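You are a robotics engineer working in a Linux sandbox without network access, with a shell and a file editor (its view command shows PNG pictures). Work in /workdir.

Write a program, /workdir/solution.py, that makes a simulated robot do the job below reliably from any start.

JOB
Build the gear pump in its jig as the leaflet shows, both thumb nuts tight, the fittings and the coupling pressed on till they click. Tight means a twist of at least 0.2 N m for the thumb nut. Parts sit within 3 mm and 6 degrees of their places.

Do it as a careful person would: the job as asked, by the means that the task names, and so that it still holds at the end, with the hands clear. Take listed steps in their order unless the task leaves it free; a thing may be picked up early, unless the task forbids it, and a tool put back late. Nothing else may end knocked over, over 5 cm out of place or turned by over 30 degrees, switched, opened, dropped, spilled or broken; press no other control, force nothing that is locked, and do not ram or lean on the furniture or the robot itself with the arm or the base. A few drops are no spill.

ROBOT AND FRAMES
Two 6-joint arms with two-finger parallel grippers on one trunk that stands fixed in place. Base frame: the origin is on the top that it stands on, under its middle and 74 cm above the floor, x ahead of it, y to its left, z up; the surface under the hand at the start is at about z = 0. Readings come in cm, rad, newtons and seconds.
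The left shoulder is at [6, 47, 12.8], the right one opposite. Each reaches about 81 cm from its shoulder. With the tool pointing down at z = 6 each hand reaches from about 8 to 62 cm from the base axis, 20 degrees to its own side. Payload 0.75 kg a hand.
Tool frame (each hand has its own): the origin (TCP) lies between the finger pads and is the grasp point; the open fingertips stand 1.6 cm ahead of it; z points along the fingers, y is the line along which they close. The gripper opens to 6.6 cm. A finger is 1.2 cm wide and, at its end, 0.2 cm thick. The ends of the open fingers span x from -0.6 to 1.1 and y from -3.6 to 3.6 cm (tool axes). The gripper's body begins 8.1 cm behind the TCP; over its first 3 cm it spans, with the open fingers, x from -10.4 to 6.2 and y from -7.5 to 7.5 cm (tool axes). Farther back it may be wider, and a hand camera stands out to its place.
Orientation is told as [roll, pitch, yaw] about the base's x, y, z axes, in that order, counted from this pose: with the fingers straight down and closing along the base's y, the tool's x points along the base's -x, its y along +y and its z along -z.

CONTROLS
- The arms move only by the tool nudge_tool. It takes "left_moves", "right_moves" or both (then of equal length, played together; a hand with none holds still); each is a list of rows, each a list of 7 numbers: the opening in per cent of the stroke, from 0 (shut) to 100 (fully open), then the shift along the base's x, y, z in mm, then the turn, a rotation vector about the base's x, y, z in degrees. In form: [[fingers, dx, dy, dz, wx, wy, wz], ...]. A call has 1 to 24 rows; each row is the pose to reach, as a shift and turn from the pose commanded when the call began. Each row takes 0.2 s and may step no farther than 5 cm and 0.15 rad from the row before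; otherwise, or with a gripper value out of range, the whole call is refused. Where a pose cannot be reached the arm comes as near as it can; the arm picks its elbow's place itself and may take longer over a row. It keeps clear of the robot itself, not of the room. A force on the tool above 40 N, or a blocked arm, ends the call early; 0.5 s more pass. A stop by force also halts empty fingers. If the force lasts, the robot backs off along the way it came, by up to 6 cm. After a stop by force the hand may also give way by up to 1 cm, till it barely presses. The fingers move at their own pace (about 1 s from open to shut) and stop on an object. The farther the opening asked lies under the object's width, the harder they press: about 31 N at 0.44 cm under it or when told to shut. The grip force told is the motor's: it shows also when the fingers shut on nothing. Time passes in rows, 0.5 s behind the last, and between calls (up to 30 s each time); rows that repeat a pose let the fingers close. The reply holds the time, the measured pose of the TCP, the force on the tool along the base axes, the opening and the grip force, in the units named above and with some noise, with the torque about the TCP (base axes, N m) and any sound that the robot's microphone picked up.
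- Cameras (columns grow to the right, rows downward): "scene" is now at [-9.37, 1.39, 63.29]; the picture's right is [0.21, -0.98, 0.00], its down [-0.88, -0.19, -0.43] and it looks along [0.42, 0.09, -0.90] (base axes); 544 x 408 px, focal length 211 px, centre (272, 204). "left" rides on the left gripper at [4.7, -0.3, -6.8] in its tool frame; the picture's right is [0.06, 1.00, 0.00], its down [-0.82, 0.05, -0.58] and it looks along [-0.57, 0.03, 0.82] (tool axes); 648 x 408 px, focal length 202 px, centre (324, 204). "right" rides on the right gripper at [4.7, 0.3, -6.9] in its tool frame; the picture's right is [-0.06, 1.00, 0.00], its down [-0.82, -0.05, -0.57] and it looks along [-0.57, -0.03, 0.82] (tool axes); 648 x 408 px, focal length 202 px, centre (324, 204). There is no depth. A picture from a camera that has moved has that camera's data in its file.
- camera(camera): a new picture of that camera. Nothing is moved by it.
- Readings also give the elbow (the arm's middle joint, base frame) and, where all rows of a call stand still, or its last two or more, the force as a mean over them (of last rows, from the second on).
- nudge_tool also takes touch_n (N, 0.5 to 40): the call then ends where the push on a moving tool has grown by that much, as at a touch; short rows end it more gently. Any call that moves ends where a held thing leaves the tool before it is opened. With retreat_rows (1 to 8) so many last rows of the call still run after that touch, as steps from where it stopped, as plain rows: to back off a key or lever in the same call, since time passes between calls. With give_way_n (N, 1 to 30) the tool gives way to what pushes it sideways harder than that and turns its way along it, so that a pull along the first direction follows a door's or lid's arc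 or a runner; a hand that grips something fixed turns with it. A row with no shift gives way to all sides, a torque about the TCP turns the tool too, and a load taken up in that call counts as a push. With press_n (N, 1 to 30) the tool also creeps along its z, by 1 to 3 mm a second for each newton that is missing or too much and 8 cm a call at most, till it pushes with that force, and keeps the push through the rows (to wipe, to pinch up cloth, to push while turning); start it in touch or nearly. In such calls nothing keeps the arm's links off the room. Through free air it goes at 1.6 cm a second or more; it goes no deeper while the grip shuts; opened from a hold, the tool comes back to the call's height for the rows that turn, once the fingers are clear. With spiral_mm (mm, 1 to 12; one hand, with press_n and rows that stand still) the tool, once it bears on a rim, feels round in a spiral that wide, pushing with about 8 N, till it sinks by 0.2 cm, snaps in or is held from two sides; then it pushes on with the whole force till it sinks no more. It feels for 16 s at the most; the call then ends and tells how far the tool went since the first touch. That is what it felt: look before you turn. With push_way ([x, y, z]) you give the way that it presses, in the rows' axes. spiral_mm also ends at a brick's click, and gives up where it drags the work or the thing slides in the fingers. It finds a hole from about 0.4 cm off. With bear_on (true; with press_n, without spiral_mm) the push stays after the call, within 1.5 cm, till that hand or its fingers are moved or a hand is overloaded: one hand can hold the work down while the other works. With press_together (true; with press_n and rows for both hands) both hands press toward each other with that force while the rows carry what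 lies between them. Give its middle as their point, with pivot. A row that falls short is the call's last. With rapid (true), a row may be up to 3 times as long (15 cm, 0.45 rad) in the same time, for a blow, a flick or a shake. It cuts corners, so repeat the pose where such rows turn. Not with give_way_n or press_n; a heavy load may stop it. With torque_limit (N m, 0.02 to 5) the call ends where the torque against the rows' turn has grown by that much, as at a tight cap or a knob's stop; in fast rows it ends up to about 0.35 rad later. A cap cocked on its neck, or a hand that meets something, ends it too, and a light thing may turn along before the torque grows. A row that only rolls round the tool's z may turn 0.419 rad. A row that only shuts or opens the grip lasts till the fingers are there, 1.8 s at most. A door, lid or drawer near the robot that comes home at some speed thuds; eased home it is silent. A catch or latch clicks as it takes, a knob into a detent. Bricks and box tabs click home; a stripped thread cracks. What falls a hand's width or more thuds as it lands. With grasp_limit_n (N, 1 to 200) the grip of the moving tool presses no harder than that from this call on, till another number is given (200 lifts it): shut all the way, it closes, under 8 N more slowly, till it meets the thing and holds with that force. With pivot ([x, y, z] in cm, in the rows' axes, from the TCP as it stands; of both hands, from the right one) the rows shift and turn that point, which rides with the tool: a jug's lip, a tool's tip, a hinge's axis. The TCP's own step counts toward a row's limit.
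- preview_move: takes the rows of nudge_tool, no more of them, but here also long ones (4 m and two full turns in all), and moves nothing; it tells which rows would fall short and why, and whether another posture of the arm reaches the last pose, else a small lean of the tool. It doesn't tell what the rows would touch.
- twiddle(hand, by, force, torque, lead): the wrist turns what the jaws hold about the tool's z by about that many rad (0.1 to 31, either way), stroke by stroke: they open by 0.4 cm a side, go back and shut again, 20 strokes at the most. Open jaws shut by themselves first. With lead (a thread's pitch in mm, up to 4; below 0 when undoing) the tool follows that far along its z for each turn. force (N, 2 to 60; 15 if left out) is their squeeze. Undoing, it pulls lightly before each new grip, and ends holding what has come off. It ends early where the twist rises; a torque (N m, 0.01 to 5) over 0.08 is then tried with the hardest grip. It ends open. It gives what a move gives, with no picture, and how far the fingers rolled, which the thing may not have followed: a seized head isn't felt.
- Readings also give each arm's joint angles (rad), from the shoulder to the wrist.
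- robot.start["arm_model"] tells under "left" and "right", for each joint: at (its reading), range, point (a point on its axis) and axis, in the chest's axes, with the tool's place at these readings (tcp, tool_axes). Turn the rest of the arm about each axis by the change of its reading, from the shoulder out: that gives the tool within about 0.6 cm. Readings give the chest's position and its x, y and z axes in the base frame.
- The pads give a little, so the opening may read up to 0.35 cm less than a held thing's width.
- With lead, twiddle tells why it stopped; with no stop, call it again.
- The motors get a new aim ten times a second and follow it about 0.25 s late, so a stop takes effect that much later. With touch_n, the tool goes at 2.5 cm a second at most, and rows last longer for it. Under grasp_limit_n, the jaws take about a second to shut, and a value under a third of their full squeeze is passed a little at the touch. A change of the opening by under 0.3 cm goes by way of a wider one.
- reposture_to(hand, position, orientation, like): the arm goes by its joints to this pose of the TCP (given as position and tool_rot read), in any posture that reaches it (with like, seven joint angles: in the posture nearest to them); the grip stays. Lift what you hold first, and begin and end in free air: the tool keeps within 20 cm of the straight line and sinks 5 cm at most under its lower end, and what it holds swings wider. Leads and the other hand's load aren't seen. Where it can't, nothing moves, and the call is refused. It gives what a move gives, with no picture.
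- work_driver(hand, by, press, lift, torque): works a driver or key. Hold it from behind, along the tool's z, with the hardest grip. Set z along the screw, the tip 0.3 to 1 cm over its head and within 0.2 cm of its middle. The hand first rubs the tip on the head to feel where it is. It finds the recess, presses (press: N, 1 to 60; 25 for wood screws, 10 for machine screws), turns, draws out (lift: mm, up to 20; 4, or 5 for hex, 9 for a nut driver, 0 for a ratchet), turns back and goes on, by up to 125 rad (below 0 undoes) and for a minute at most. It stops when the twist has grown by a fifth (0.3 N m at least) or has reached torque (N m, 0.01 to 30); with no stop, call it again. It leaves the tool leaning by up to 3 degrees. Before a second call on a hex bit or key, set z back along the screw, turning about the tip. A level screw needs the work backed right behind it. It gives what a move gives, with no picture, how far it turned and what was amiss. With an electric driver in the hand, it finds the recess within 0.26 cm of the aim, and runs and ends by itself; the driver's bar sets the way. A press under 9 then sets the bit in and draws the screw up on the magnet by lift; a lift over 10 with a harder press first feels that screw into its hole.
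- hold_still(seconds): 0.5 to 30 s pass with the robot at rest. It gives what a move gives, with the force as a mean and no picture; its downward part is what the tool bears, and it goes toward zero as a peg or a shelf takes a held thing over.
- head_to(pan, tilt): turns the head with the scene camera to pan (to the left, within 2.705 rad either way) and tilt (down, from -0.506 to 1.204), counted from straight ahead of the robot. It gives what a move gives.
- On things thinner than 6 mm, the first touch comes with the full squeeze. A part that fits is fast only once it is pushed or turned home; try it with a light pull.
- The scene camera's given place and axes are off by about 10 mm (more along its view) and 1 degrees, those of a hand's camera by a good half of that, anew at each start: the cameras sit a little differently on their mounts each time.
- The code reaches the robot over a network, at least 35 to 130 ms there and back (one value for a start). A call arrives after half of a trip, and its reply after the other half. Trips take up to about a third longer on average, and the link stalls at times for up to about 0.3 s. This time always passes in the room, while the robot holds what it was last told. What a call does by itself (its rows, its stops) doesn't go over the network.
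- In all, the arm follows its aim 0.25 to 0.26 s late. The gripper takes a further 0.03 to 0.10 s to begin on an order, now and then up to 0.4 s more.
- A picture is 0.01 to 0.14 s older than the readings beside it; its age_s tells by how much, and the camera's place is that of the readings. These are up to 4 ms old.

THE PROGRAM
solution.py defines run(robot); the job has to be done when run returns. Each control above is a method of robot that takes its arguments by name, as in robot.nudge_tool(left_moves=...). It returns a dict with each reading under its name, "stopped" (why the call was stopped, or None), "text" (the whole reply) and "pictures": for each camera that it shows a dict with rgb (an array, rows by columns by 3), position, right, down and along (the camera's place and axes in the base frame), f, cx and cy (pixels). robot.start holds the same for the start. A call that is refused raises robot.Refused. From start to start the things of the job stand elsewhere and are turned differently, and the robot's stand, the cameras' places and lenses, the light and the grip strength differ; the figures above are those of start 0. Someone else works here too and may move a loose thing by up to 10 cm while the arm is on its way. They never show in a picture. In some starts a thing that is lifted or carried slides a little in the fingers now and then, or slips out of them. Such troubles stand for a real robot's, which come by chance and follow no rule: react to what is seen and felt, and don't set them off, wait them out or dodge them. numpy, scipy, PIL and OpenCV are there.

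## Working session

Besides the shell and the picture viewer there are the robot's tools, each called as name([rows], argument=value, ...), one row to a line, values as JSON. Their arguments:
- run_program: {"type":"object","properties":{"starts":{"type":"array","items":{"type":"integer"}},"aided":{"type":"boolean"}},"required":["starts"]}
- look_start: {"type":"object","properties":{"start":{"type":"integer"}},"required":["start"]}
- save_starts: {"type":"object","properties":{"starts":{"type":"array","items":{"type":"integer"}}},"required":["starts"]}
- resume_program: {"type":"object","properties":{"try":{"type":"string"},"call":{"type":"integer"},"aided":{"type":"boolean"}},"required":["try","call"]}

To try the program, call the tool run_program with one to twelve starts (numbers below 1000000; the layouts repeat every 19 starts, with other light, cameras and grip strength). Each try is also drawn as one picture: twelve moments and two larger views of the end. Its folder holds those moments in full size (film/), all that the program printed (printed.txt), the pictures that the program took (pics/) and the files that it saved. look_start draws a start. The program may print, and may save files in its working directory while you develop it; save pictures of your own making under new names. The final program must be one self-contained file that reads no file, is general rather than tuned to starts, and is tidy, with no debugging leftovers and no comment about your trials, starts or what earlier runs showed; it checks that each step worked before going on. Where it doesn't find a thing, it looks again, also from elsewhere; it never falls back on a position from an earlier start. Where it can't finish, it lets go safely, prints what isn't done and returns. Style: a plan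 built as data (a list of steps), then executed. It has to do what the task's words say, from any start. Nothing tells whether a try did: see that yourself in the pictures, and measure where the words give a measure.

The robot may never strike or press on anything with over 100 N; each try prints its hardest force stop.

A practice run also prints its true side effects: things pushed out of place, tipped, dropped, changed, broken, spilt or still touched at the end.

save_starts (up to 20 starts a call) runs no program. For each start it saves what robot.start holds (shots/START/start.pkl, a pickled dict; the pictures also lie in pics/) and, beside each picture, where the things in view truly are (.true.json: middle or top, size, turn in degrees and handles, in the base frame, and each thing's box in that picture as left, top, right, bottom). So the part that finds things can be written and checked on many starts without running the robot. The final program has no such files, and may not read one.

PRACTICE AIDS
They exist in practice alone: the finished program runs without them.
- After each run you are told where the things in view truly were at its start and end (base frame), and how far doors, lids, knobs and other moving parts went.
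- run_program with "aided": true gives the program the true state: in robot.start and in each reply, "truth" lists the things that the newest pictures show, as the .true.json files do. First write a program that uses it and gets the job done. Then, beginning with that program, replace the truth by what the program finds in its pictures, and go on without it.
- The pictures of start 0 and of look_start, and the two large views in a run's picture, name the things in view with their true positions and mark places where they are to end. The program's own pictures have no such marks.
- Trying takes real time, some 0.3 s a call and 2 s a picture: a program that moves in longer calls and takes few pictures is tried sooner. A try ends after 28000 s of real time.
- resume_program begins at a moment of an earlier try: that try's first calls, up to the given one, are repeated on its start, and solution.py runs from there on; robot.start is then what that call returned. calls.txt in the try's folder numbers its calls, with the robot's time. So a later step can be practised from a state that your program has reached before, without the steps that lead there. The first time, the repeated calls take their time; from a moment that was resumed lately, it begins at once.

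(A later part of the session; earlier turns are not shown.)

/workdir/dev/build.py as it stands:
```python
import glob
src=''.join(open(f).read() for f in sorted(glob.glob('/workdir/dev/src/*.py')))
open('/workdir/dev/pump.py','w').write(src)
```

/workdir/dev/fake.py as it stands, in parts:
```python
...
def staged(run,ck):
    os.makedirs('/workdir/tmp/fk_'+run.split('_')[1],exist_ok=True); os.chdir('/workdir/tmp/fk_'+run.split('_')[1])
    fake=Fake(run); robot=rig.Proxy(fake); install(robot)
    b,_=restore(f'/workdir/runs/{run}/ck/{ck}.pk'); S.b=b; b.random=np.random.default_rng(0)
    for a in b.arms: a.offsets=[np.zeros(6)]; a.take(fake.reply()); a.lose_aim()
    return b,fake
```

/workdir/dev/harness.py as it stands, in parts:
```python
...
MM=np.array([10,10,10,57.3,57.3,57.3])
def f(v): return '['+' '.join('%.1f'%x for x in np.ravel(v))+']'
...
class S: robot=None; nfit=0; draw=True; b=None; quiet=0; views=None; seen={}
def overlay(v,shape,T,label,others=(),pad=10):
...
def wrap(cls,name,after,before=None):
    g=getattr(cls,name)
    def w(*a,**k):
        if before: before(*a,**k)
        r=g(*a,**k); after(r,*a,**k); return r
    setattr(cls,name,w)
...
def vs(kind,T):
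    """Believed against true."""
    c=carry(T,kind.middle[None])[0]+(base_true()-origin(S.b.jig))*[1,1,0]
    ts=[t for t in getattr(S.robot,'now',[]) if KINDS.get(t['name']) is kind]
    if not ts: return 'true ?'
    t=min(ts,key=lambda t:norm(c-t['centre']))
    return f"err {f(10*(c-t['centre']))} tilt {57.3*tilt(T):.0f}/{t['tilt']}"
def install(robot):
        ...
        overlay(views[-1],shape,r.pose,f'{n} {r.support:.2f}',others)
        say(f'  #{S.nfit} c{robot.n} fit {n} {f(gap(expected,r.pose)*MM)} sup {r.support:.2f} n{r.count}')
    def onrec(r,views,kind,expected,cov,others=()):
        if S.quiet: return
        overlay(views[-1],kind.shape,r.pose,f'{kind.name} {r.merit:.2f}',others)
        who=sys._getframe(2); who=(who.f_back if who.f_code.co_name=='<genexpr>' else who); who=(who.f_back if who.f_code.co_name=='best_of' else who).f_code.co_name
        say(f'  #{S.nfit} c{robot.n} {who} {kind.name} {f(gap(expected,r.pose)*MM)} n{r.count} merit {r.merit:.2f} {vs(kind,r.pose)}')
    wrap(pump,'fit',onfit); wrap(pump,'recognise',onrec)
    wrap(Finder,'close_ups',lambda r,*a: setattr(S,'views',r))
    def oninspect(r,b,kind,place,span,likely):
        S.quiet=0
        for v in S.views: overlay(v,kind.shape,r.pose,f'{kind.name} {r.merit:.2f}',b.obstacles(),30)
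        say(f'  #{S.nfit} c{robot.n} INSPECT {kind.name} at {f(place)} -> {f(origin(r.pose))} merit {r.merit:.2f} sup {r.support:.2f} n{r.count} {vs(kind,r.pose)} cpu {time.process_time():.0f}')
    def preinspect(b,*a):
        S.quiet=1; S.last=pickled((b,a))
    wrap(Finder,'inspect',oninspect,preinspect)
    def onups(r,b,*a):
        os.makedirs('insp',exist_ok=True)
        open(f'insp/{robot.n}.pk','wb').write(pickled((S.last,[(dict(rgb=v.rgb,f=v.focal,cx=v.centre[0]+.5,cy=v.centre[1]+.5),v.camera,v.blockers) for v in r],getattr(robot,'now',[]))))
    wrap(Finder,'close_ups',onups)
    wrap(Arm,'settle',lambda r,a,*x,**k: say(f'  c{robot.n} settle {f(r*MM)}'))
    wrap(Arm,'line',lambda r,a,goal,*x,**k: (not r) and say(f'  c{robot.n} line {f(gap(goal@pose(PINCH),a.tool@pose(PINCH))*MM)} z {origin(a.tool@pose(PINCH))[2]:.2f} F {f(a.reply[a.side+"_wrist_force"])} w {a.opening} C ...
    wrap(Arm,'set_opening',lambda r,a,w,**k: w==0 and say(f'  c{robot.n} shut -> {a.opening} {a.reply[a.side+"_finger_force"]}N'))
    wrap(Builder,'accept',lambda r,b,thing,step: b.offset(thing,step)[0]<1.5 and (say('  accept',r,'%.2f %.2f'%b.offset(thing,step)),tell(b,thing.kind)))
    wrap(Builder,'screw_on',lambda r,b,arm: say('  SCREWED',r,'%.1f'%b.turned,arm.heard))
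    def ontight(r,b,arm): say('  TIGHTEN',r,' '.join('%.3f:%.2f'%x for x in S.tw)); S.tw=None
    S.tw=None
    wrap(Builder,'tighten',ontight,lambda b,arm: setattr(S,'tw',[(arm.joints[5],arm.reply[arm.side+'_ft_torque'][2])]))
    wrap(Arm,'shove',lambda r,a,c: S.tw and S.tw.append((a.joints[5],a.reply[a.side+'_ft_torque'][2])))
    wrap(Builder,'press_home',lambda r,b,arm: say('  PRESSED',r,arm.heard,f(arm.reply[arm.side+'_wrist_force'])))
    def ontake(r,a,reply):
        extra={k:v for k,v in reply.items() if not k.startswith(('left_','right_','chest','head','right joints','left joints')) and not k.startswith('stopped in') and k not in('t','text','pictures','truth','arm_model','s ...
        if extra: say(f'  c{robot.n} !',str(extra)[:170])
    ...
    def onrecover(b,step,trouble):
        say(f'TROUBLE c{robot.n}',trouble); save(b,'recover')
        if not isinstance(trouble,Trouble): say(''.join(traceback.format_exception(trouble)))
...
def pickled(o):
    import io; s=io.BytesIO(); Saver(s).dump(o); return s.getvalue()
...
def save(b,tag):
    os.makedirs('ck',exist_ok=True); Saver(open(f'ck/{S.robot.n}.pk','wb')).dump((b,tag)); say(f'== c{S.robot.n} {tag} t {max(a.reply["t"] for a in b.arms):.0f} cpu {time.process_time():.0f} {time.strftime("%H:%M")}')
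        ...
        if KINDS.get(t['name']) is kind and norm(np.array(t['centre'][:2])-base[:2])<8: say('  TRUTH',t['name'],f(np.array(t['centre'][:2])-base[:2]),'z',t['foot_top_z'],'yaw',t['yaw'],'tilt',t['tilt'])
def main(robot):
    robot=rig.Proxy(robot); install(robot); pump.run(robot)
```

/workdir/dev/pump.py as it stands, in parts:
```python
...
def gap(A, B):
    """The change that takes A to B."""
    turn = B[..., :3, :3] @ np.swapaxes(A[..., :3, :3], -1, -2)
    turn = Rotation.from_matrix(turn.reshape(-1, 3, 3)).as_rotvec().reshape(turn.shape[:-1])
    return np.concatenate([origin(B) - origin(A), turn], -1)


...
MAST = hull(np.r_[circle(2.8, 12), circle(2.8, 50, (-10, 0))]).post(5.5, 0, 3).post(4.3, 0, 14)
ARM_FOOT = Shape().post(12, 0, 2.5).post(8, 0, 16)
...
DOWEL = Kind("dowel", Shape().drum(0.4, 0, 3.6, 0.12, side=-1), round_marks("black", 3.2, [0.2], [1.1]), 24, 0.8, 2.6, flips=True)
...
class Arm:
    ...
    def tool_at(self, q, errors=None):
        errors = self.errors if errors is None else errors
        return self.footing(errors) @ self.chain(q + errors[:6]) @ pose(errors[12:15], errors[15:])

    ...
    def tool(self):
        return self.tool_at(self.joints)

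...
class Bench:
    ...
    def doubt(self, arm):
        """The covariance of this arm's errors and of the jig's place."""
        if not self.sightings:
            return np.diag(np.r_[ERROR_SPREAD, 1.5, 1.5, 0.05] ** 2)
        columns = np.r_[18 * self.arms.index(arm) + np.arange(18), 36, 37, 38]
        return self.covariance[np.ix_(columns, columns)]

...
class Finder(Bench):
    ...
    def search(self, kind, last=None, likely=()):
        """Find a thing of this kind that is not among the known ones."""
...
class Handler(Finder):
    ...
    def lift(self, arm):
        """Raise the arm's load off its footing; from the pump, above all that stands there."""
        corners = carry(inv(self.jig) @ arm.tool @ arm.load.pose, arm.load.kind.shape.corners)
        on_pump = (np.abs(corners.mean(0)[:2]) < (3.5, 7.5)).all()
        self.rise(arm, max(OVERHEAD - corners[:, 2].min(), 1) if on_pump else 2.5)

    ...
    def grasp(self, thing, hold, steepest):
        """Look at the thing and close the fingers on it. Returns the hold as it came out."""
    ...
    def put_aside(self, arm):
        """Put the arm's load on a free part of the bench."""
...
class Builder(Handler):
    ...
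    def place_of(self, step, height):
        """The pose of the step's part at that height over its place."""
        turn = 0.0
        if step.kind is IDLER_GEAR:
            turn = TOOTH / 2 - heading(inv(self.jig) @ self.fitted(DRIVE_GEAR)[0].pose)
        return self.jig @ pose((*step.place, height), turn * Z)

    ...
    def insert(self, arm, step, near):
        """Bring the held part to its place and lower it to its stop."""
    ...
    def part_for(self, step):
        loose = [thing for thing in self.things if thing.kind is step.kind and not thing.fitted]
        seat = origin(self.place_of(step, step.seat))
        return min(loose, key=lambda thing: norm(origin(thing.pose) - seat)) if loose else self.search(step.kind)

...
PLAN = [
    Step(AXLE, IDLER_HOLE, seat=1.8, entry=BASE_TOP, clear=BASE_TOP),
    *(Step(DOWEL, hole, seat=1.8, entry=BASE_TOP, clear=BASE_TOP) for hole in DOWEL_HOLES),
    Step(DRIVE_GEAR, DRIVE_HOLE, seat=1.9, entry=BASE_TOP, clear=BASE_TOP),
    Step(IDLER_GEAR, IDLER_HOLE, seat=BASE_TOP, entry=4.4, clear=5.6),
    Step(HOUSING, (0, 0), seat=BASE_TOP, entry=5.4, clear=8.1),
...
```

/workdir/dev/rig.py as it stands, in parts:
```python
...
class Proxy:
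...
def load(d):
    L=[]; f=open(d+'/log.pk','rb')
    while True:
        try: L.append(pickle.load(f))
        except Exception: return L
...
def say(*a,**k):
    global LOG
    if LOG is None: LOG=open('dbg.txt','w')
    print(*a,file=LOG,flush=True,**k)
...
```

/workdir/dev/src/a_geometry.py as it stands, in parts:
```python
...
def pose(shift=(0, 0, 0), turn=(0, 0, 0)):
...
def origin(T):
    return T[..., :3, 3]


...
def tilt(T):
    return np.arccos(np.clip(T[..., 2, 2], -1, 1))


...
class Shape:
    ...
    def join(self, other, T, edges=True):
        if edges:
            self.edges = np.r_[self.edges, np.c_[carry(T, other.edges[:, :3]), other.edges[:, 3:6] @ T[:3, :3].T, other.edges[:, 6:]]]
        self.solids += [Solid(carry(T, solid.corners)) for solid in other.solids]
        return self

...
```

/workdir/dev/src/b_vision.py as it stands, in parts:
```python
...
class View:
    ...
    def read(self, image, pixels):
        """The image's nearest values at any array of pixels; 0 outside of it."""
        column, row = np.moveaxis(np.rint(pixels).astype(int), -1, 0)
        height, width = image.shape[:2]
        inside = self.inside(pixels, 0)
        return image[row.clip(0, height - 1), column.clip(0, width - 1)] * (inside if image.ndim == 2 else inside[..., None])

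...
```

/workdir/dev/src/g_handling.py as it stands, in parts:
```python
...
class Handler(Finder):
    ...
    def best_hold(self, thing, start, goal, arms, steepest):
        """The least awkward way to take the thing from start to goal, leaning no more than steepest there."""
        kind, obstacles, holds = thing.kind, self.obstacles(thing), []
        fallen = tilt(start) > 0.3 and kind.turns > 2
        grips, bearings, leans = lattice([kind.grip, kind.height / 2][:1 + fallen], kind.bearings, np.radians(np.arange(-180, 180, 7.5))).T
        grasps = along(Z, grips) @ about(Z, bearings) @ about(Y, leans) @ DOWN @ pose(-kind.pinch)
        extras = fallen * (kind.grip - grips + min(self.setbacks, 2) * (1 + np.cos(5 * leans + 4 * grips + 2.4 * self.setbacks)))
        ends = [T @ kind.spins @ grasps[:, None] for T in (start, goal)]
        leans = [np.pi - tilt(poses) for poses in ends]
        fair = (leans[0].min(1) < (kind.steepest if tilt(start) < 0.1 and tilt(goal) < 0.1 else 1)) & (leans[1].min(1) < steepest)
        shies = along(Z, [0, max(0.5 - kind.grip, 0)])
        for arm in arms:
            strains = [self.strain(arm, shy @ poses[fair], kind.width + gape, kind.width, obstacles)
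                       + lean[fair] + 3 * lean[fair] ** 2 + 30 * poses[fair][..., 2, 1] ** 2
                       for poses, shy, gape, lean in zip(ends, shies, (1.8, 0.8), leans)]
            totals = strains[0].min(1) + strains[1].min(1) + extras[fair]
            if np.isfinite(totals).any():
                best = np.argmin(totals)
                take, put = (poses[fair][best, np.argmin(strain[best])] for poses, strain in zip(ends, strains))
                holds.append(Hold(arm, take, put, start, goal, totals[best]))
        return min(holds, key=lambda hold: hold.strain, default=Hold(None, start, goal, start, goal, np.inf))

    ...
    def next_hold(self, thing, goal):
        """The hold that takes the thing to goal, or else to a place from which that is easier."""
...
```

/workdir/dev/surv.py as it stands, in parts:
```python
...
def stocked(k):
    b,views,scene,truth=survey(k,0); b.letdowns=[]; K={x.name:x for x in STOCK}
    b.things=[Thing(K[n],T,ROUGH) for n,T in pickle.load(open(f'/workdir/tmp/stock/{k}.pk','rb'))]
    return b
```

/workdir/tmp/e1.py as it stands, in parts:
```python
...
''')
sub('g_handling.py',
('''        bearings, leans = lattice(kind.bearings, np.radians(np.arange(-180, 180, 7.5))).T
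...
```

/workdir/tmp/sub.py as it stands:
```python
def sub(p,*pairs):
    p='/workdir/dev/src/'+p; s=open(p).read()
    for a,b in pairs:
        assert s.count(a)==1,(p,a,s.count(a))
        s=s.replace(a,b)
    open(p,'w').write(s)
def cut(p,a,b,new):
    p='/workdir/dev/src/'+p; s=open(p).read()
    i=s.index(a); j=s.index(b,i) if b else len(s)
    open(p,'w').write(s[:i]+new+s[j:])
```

```bash
cd /workdir; cat > tmp/e3.py <<'E'
from sub import *
sub('g_handling.py',
("fair = (leans[0].min(1) < (kind.steepest if tilt(start) < 0.1 and tilt(goal) < 0.1 else 1)) & (leans[1].min(1) < steepest)",
 "fair = (leans[0].min(1) < (max(kind.steepest, 0.41) if tilt(start) < 0.1 and tilt(goal) < 0.1 else 1)) & (leans[1].min(1) < steepest)"))
E
./py tmp/e3.py; ./py dev/build.py; cat > tmp/p1.py <<'E'
from surv import *
for k in map(int,sys.argv[1:]):
    b=stocked(k); out=[]; t0=time.process_time()
    for step in PLAN:
        th=b.part_for(step); goal=b.place_of(step,step.stop)
        try:
            h=b.next_hold(th,goal); out.append(f'{h.strain:.0f}'+(f'R{180-57.3*tilt(h.take):.0f}' if h.goal is not goal else '')+h.arm.side[0])
        except Lost: out.append('X')
        th.pose=b.place_of(step,step.seat); th.fitted=True
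    print(k,f(origin(b.jig)[:2]),f'{time.process_time()-t0:.0f}s',' '.join(out),flush=True)
E
(./py tmp/p1.py 0 1 2 4 > tmp/o1.txt 2>&1 & ./py tmp/p1.py 14 17 9 11 > tmp/o2.txt 2>&1; wait); cat tmp/o1.txt tmp/o2.txt; uptime; ps aux --sort=-%cpu | head -4 | cut -c1-150
```

```text
0 [26.2 4.1] 21s 11l 0l 1l 0l 2r 2l 3l 5l 5l 3r 0R0r 0r 1r 1l 0l
1 [31.9 -1.0] 5s 0r 0l 3l 0l 2l 2l 3l 5l 5r 3l 0R0r 0r 1l 1r 1r
2 [36.8 -5.8] 5s 2l 1l 5l 0r 2r 4l 6l 5r 5r 3r 1R15r 1R8r 1r 1r 0r
4 [36.9 -5.8] 4s 1r 0r 2r 0r 2r 4l 6l 6r 5r 3r 2R15l 0r 1r 1r 0r
14 [26.0 -5.8] 5s 0r 0l 4l 0l 2r 2l 3l 5l 5r 3r 0r 1R15r 1r 1r 0r
17 [36.8 -6.1] 4s 0r 0r 2r 0r 2r 4l 6l 5r 5r 3r 1R15l 0r 2r 1r 0r
9 [36.8 -6.0] 5s 2l 1l 6l 1l 2r 4l 0R0l 5r 5r 3r 1r 0r 1r 1r 0r
11 [36.4 -5.8] 5s 2l 1l 5l 1l 2r 3l 2R15l 5r 5r 3r 1r 0r 1r 1r 0r
 05:51:51 up  7:11,  0 users,  load average: 1.35, 1.66, 1.57
USER       PID %CPU %MEM    VSZ   RSS TTY      STAT START   TIME COMMAND
root      9407  0.5  0.0      0     0 ?        I    05:32   0:06 [kdamond.0]
root         1  0.4  0.3  68088 13804 ?        S<Ll Dec21   2:06 /process_api --firecracker-init --addr 0.0.0.0:2024 --max-ws-buffer-size 32768 --bloc
```

```bash
cd /workdir; cat > tmp/e4.py <<'E'
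p='/workdir/dev/harness.py'; s=open(p).read()
s=s.replace('''    wrap(Finder,'close_ups',lambda r,*a: setattr(S,'views',r))
''','''    wrap(Finder,'close_ups',lambda r,*a: setattr(S,'views',r))
    def pregauge(b,arm,*a): S.quiet=1; S.before=(arm.load.pose.copy(),arm.load.doubt.copy()); S.looks=[]; S.fits=[]
    def ongauge(r,b,arm,joints,play=.35):
        S.quiet=0; t=arm.load; v=S.looks[-1][0]
        overlay(v,t.kind.shape,t.pose,f'{t.kind.name} gauge {r}')
        say(f'  #{S.nfit} c{robot.n} GAUGE {t.kind.name} {"SLID" if r else "firm"} {f(gap(S.before[0],t.pose)*MM)} merits {" ".join("%.2f"%x.merit for x in S.fits[-3:])} before {vs(t.kind,arm.tool@S.before[0])} after {vs(t.kind,arm.tool@t.pose)}')
        os.makedirs('gauge',exist_ok=True)
        open(f'gauge/{robot.n}.pk','wb').write(pickled(dict(n=robot.n,k=t.kind,before=S.before,after=t.pose,mount=arm.mount,opening=arm.opening,play=play,jig=b.jig,down=-arm.tool_at(joints)[2,:3],
            looks=[(dict(rgb=v.rgb,f=v.focal,cx=v.centre[0]+.5,cy=v.centre[1]+.5),T,tr) for v,T,tr in S.looks])))
    S.looks=[]; S.fits=[]
    wrap(Handler,'gauge',ongauge,pregauge)
    wrap(Arm,'look',lambda v,a: S.looks.append((v,a.tool,getattr(robot,'now',[]))) or S.looks.__delitem__(slice(0,-3)))
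    def prestock(b,*a): S.quiet=1
    def onstock(r,b,chart,kind):
        S.quiet=0; say(f'  c{robot.n} stands {kind.name} {f(origin(r.pose))} merit {r.merit:.2f} {vs(kind,r.pose) if r.merit else ""}')
    wrap(Finder,'standing',onstock,prestock)
''')
s=s.replace('''        if S.quiet: return
''','''        S.fits=S.fits[-5:]+[r]
        if S.quiet: return
''')
s=s.replace('''        say(f'TROUBLE c{robot.n}',trouble); save(b,'recover')''','''        S.quiet=0; say(f'TROUBLE c{robot.n}',trouble); save(b,'recover')''')
s=s.replace('''def main(robot):
    robot=rig.Proxy(robot); install(robot); pump.run(robot)''','''def inject(robot,drops):
    """Let the part go on the way: drops maps a step's number to the number of the call after the grasp."""
    S.count=None; S.step=None
    wrap(Builder,'carry_out',lambda *a: None,lambda b,step: setattr(S,'step',PLAN.index(step)))
    wrap(Handler,'grasp',lambda r,b,*a: setattr(S,'count',drops.pop(S.step,None)))
    nudge=robot.nudge_tool
    def nudge_tool(**kw):
        if S.count is not None:
            S.count-=1
            if S.count<0:
                S.count=None; key=[k for k in kw if k.endswith('moves')][0]; arm=S.b.arms[key[0]=='r']
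                if arm.load:
                    rows=kw[key]; k=int(np.random.default_rng(robot.n).integers(len(rows))); g=min(100,100*(arm.load.kind.width+.8)/6.6)
                    rows=rows[:k]+[[g,*r[1:]] for r in (rows[k:]+rows[-1:]*2)[:3]]
                    r=nudge(**{key:rows}); say(f'INJECTED c{robot.n} drop of',arm.load.kind.name,'at',r[arm.side+'_position'])
                    return dict(nudge(**{key:[[0.,0,0,0,0,0,0]]}),stopped='slip')
        return nudge(**kw)
    robot.nudge_tool=nudge_tool
def main(robot,drops=None):
    robot=rig.Proxy(robot); install(robot)
    if drops: inject(robot,drops)
    pump.run(robot)''')
open(p,'w').write(s)
E
./py tmp/e4.py; cat > solution.py <<'E'
import sys; sys.path.insert(0,'/workdir/dev')
import harness
def run(robot): harness.main(robot)
E
ls runs/026_start10/ck | sort -n | head -4; cat > tmp/f1.py <<'E'
from fake import *
import shutil
b,fk=staged('026_start10',sorted(int(x[:-3]) for x in os.listdir('/workdir/runs/026_start10/ck'))[0])
for t in b.things:
    for s in t.kind.shape.solids: pass
b.letdowns=[]; b.furniture=[(MAST,pose())]+[(ARM_FOOT,pose(a.shoulder*[1,1,0])) for a in b.arms]
step=PLAN[1]; th=b.part_for(step); goal=b.place_of(step,step.stop); h=b.next_hold(th,goal)
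Finder.measure=lambda *a: None
fk.held=0.65
h=b.grasp(th,h,.53); b.lift(h.arm); b.insert(h.arm,step,h.put); b.put_aside(h.arm)
fk.held=0
b.things.remove(th)
try: b.search(DOWEL,origin(th.pose),[goal])
except Missing as e: print(e)
E
time ./py tmp/f1.py; tail -40 tmp/fk_start10/dbg.txt | cut -c1-200
```

```text
51.pk
131.pk
153.pk
261.pk
the dowel is nowhere to be seen
  c129 stands idler gear [36.4 -42.6 -0.2] merit 0.20 err [276.8 -443.1 -1.9] tilt 0/0
  c129 stands inlet fitting [50.0 45.5 0.2] merit 0.31 err [263.1 415.5 -6.5] tilt 0/0
  c129 stands outlet fitting [19.7 -35.9 0.4] merit 0.50 err [-128.4 -264.3 3.9] tilt 0/0
  c129 stands dowel [15.2 29.0 0.6] merit 0.28 true ?
  c129 stands washer [40.7 37.5 1.4] merit 0.45 err [257.2 439.8 1.8] tilt 0/0
  c129 stands washer [40.7 37.5 1.4] merit 0.45 err [257.2 439.8 1.8] tilt 0/0
  c129 stands drive gear [-3.4 -5.7 -0.2] merit 0.37 err [-435.4 -9.7 -2.2] tilt 0/0
  c129 stands idler axle [-0.1 35.3 0.0] merit 0.37 err [-169.0 301.4 0.3] tilt 0/0
  c129 stands dowel [15.9 22.0 0.5] merit 0.28 true ?
  #21 c135 INSPECT dowel at [-4.0 38.2 0.0] -> [-5.1 40.6 0.4] merit 0.37 sup 0.28 n180 true ? cpu 122
  #24 c143 INSPECT dowel at [33.5 43.2 0.0] -> [33.0 43.7 0.4] merit 0.43 sup 0.28 n162 true ? cpu 130
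  #27 c151 INSPECT dowel at [24.8 49.2 0.0] -> [22.4 49.0 0.7] merit 0.54 sup 0.23 n180 true ? cpu 138
  #30 c159 INSPECT dowel at [26.7 -6.2 0.0] -> [23.6 -5.1 2.9] merit 0.29 sup 0.45 n173 true ? cpu 167
  #33 c168 INSPECT dowel at [26.7 -13.2 0.0] -> [28.0 -15.1 0.9] merit 0.31 sup 0.28 n109 true ? cpu 195
  #36 c175 INSPECT dowel at [26.7 0.8 0.0] -> [33.3 -0.1 0.5] merit 0.44 sup 0.23 n101 true ? cpu 221
  #37 c213 fit jig [6.5 6.7 8.8 0.2 -0.4 0.2] sup 0.99 n374
  c213 stands housing [62.1 16.5 -0.1] merit 0.29 err [365.7 15.4 -1.0] tilt 0/0
  c213 stands shaft block [50.9 16.7 0.2] merit 0.51 true ?
  c213 stands fitting block [29.1 26.6 0.2] merit 0.62 true ?
  c213 stands cover [51.6 19.1 -0.4] merit 0.49 err [146.0 48.7 -4.0] tilt 0/0
  c213 stands ribbed rest [2.5 -8.8 -0.1] merit 0.42 err [-121.8 2.3 -0.5] tilt 0/0
  c213 stands thumb nut [15.0 -17.8 0.4] merit 0.30 err [66.4 89.9 4.3] tilt 0/0
  c213 stands thumb nut [15.0 -17.8 0.4] merit 0.30 err [66.4 89.9 4.3] tilt 0/0
  c213 stands coupling [20.7 -17.3 -0.2] merit 0.46 err [-25.6 154.7 -1.8] tilt 0/0
  c213 stands bush [57.6 -37.7 -0.0] merit 0.37 err [284.9 -120.6 -0.1] tilt 0/0
  c213 stands idler gear [7.3 -32.6 0.1] merit 0.12 err [-14.8 -343.5 0.6] tilt 0/0
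  c213 stands inlet fitting [-2.6 -38.4 0.1] merit 0.31 err [-262.9 -423.3 -7.7] tilt 0/0
  c213 stands outlet fitting [4.3 18.9 -0.1] merit 0.38 err [-282.7 283.5 -1.4] tilt 0/0
  c213 stands dowel [14.6 18.5 0.5] merit 0.03 true ?
  c213 stands washer [46.9 38.5 1.2] merit 0.21 err [320.2 449.3 -0.9] tilt 0/0
  c213 stands washer [46.9 38.5 1.2] merit 0.21 err [320.2 449.3 -0.9] tilt 0/0
  c213 stands drive gear [32.4 4.9 0.8] merit 0.29 err [-77.7 97.0 8.0] tilt 0/0
  c213 stands idler axle [18.2 24.0 -0.1] merit 0.36 err [13.4 188.1 -1.3] tilt 0/0
  c213 stands dowel [14.6 18.5 0.5] merit 0.03 true ?
  #40 c219 INSPECT dowel at [29.2 -49.8 0.0] -> [28.9 -52.7 -0.1] merit 0.26 sup 0.09 n180 true ? cpu 298
  #43 c228 INSPECT dowel at [-5.5 -7.2 0.0] -> [-8.0 -6.7 0.6] merit 0.22 sup 0.19 n180 true ? cpu 308
  #46 c235 INSPECT dowel at [5.8 -2.0 0.0] -> [8.5 -0.4 0.1] merit 0.16 sup 0.28 n109 true ? cpu 315
  #49 c242 INSPECT dowel at [26.7 -6.2 0.0] -> [32.2 -0.6 1.2] merit 0.26 sup 0.49 n134 true ? cpu 343
  #52 c249 INSPECT dowel at [26.7 -13.2 0.0] -> [26.0 -13.8 0.0] merit 0.39 sup 0.28 n96 true ? cpu 366
  #55 c257 INSPECT dowel at [26.7 0.8 0.0] -> [28.2 -2.8 1.9] merit 0.12 sup 0.17 n78 true ? cpu 392
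real	6m38.052s
user	6m31.284s
sys	0m1.419s
```

run_program(starts=[57,58,59,60,61,62,63,64,65,66,67,68], aided=true)

```text
start 57: the program ran to its end; ended at 2115 s after 914 calls; force stops 0; side effects: none; picture: runs/029_start57/film.png
truly, at the start (base frame, cm): idler axle middle [21.0, 7.7, 1.4], turned -87.0 degrees; drive gear middle [36.7, 4.3, 3.1], turned -93.0 degrees; idler gear middle [2.2, -13.2, 0.7], turned -126.0 degrees; gear housing middle [23.9, 28.2, 0.8], turned -60.0 degrees; pump cover middle [39.7, 25.9, 0.6], turned 114.0 degrees; flanged bush middle [35.5, -23.6, 1.0], turned 72.0 degrees; small washer middle [13.2, -2.6, 1.4], turned -114.0 degrees; small washer middle [11.1, -7.3, 1.4], turned -114.0 degrees; inlet fitting middle [31.4, -1.4, 2.4], turned 0.0 degrees; thumb nut middle [11.1, -29.9, 1.2], turned -27.0 degrees; thumb nut middle [35.5, -8.7, 1.2], turned -40.0 degrees; drive coupling middle [36.1, -1.5, 1.5], turned 149.0 degrees; pump leaflet middle [51.9, -5.9, 13.3], turned -88.0 degrees; pump base middle [26.5, 4.0, 3.8], turned -90.0 degrees; ribbed rest middle [12.2, -4.9, 0.6], turned -114.0 degrees; fitting block middle [16.0, -18.5, 0.9], turned -90.0 degrees
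truly, at the end (base frame, cm): dowel middle [28.2, 0.1, 3.6], turned -14.0 degrees; dowel middle [28.2, 7.9, 3.6], turned -91.0 degrees; gear housing middle [26.6, 4.0, 3.8], turned -90.0 degrees; pump cover middle [26.6, 4.0, 5.1], turned -90.0 degrees; small washer middle [26.5, -1.3, 5.8], turned -147.0 degrees; inlet fitting middle [24.8, 4.0, 6.4], turned 46.0 degrees; outlet fitting middle [28.4, 4.0, 6.4], turned -127.0 degrees; thumb nut middle [26.6, -1.4, 7.2], turned 167.0 degrees; thumb nut middle [26.5, 9.4, 7.2], turned -146.0 degrees; drive coupling middle [26.6, 5.5, 8.4], turned -121.0 degrees; pump carton middle [55.5, -41.0, 5.5], turned -95.0 degrees; fitting block middle [16.0, -18.5, 0.9], turned -90.0 degrees; shaft block middle [8.5, 22.5, 0.9], turned -120.0 degrees
Fitting the idler axle: the idler axle was missed by the fingers.
Fitting the idler axle: the idler axle was missed by the fingers.
Fitting the idler axle: the idler axle was missed by the fingers.
The pump is built.

start 58: the simulator could not run this start; take another

start 59: the simulator could not run this start; take another

start 60: the simulator could not run this start; take another

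start 61: the program ran to its end; ended at 2527 s after 966 calls; force stops 0; side effects: none; picture: runs/029_start61/film.png
truly, at the start (base frame, cm): idler axle middle [45.0, -3.3, 1.9], turned 16.0 degrees; drive gear middle [30.1, -5.7, 3.1], turned -9.0 degrees; idler gear middle [15.1, -13.2, 0.7], turned -171.0 degrees; gear housing middle [31.3, 17.1, 0.8], turned -106.0 degrees; pump cover middle [54.3, 24.7, 0.6], turned 17.0 degrees; flanged bush middle [24.9, 3.0, 1.0], turned 44.0 degrees; small washer middle [20.9, -14.7, 1.4], turned -101.0 degrees; inlet fitting middle [48.5, -34.5, 1.6], turned -124.0 degrees; outlet fitting middle [39.8, -27.6, 1.6], turned -29.0 degrees; thumb nut middle [32.6, -21.6, 1.2], turned 59.0 degrees; thumb nut middle [48.6, 0.6, 1.2], turned -98.0 degrees; drive coupling middle [45.1, -12.2, 1.5], turned -151.0 degrees; pump base middle [36.5, -6.0, 3.8], turned -90.0 degrees; ribbed rest middle [21.4, -12.1, 0.6], turned -101.0 degrees; fitting block middle [26.0, -28.5, 0.9], turned -90.0 degrees; shaft block middle [14.0, 5.1, 0.9], turned -113.0 degrees
truly, at the end (base frame, cm): dowel middle [38.2, -2.1, 3.6], turned 124.0 degrees; drive gear middle [36.6, -4.5, 5.0], turned 0.0 degrees; gear housing middle [36.6, -6.1, 3.8], turned -90.0 degrees; pump cover middle [36.5, -6.1, 5.1], turned -90.0 degrees; flanged bush middle [36.6, -4.5, 5.7], turned 30.0 degrees; small washer middle [36.6, -0.6, 5.8], turned 134.0 degrees; thumb nut middle [36.5, -11.4, 7.2], turned -87.0 degrees; thumb nut middle [36.5, -0.6, 7.2], turned -87.0 degrees; drive coupling middle [36.6, -4.5, 8.4], turned -106.0 degrees; fitting block middle [26.0, -28.5, 0.9], turned -90.0 degrees; pump carton middle [65.5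, -51.0, 5.5], turned -95.0 degrees; ribbed rest middle [21.4, -12.2, 0.6], turned -102.0 degrees
Fitting the washer: the washer has slid too far in the fingers.
Fitting the thumb nut: the thumb nut is not seen in its seat.
The pump is built.

start 62: the simulator could not run this start; take another

start 63: the simulator could not run this start; take another

start 64: the simulator could not run this start; take another

start 65: the simulator could not run this start; take another

start 66: the simulator could not run this start; take another

start 67: the simulator could not run this start; take another

start 68: the simulator could not run this start; take another
```

```bash
cd /workdir; free -m; df -h /workdir /tmp | cat; ls runs | grep 029; for d in runs/029_*; do echo "== $d $(ls $d | tr '\n' ' ')"; grep "^==" $d/dbg.txt | tail -1; tail -1 $d/dbg.txt | cut -c1-150; done; dmesg 2>/dev/null | tail -5; ps aux --sort=-%cpu | head -5 | cut -c1-150
```

```text
               total        used        free      shared  buff/cache   available
Mem:            3984         246        3836          13          51        3737
Swap:              0           0           0
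Filesystem      Size  Used Avail Use% Mounted on
/dev/vda        252G  7.4G   74G  10% /
/dev/vda        252G  7.4G   74G  10% /
029_start57
029_start58
029_start59
029_start60
029_start61
029_start62
029_start63
029_start64
029_start65
029_start66
029_start67
029_start68
== runs/029_start57 calls.txt ck dbg.txt film film.png fits gauge insp log.pk pics printed.txt solution.py 
== c914 end t 2114 cpu 239 07:26
rss 410
== runs/029_start58 dbg.txt fits log.pk pics printed.txt solution.py 
  c66 stands leaflet [51.5 -2.2 0.0] merit 1.25 true ?
== runs/029_start59 dbg.txt fits log.pk pics printed.txt solution.py 
  c65 stands leaflet [55.1 -9.6 0.1] merit 1.36 true ?
== runs/029_start60 dbg.txt fits log.pk pics printed.txt solution.py 
  c65 stands carton [55.6 -45.7 0.0] merit 1.13 true ?
== runs/029_start61 calls.txt ck dbg.txt film film.png fits gauge insp log.pk pics printed.txt solution.py 
== c966 end t 2526 cpu 683 07:36
rss 522
== runs/029_start62 dbg.txt fits log.pk pics printed.txt solution.py 
  #17 c65 fit jig [-1.5 0.2 7.4 -0.4 -0.6 0.8] sup 0.99 n376
== runs/029_start63 dbg.txt fits log.pk pics printed.txt solution.py 
  c64 stands leaflet [55.4 -7.7 0.1] merit 1.25 true ?
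== runs/029_start64 dbg.txt fits log.pk pics printed.txt solution.py 
  #17 c64 fit jig [-3.5 -10.2 13.1 -0.2 -0.1 0.3] sup 0.98 n373
== runs/029_start65 dbg.txt fits log.pk pics printed.txt solution.py 
  c65 stands housing [34.6 17.0 -0.0] merit 1.41 err [-0.9 0.5 -1.0] tilt 0/0
== runs/029_start66 dbg.txt fits log.pk pics printed.txt solution.py 
  #17 c63 fit jig [-2.2 8.4 7.9 0.0 -1.0 -0.1] sup 1.00 n369
== runs/029_start67 dbg.txt fits log.pk pics printed.txt solution.py 
  c64 stands leaflet [46.4 -7.6 -0.0] merit 1.19 true ?
== runs/029_start68 dbg.txt fits log.pk pics printed.txt solution.py 
  #17 c63 fit jig [1.5 18.0 -5.3 0.0 -0.8 0.3] sup 1.00 n371
USER       PID %CPU %MEM    VSZ   RSS TTY      STAT START   TIME COMMAND
agent     1312  9.0  0.0   5792  3108 ?        S    07:54   0:00 bash /dev/fd/3
root         1  0.5  0.3  68300 14048 ?        S<Ll Dec21   3:08 /process_api --firecracker-init --addr 0.0.0.0:2024 --max-ws-buffer-size 32768 --bloc
root        50  0.1  0.0      0     0 ?        S    Dec21   0:40 [kswapd0]
```

```bash
cd /workdir; ls; ls dev dev/src; wc dev/src/*.py; free -m; ps aux --sort=-rss | head -8
```

```text
dev
pics
py
runs
shots
solution.py
start0
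tmp
dev:
__pycache__
build.py
collect.py
ex.py
fake.py
harness.py
held.py
kin.py
pump.py
replay.py
rig.py
sheet.py
src
surv.py
vis0.py

dev/src:
a_geometry.py
b_vision.py
c_parts.py
d_arm.py
e_bench.py
f_finding.py
g_handling.py
h_job.py
  239  1201  9472 dev/src/a_geometry.py
  269  1853 14697 dev/src/b_vision.py
  222  1484 11612 dev/src/c_parts.py
  228  1464 11863 dev/src/d_arm.py
  157   993  8728 dev/src/e_bench.py
  301  2096 17524 dev/src/f_finding.py
  214  1527 12618 dev/src/g_handling.py
  257  1415 12582 dev/src/h_job.py
 1887 12033 99096 total
               total        used        free      shared  buff/cache   available
Mem:            3984         249        3832          13          54        3735
Swap:              0           0           0
USER       PID %CPU %MEM    VSZ   RSS TTY      STAT START   TIME COMMAND
root         1  0.5  0.3  68296 14048 ?        S<Ll Dec21   3:08 /process_api --firecracker-init --addr 0.0.0.0:2024 --max-ws-buffer-size 32768 --block-local-connections --log-vsock-port 5002 --control-vsock-port 5001 --listen-vsock-port 2024 --tcp-readiness-only --auth-required
agent     1440  0.0  0.1   7112  4196 ?        R    07:54   0:00 ps aux --sort=-rss
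agent      447  0.0  0.0   6052  3536 ?        Ss   Dec21   0:01 bash /dev/fd/3
agent     1432  0.0  0.0   6052  3336 ?        S    07:54   0:00 bash /dev/fd/3
agent     1427  0.0  0.0   7696  3328 ?        S    07:54   0:00 sleep 15
agent     1441  0.0  0.0   7696  3272 ?        S    07:54   0:00 head -8
```

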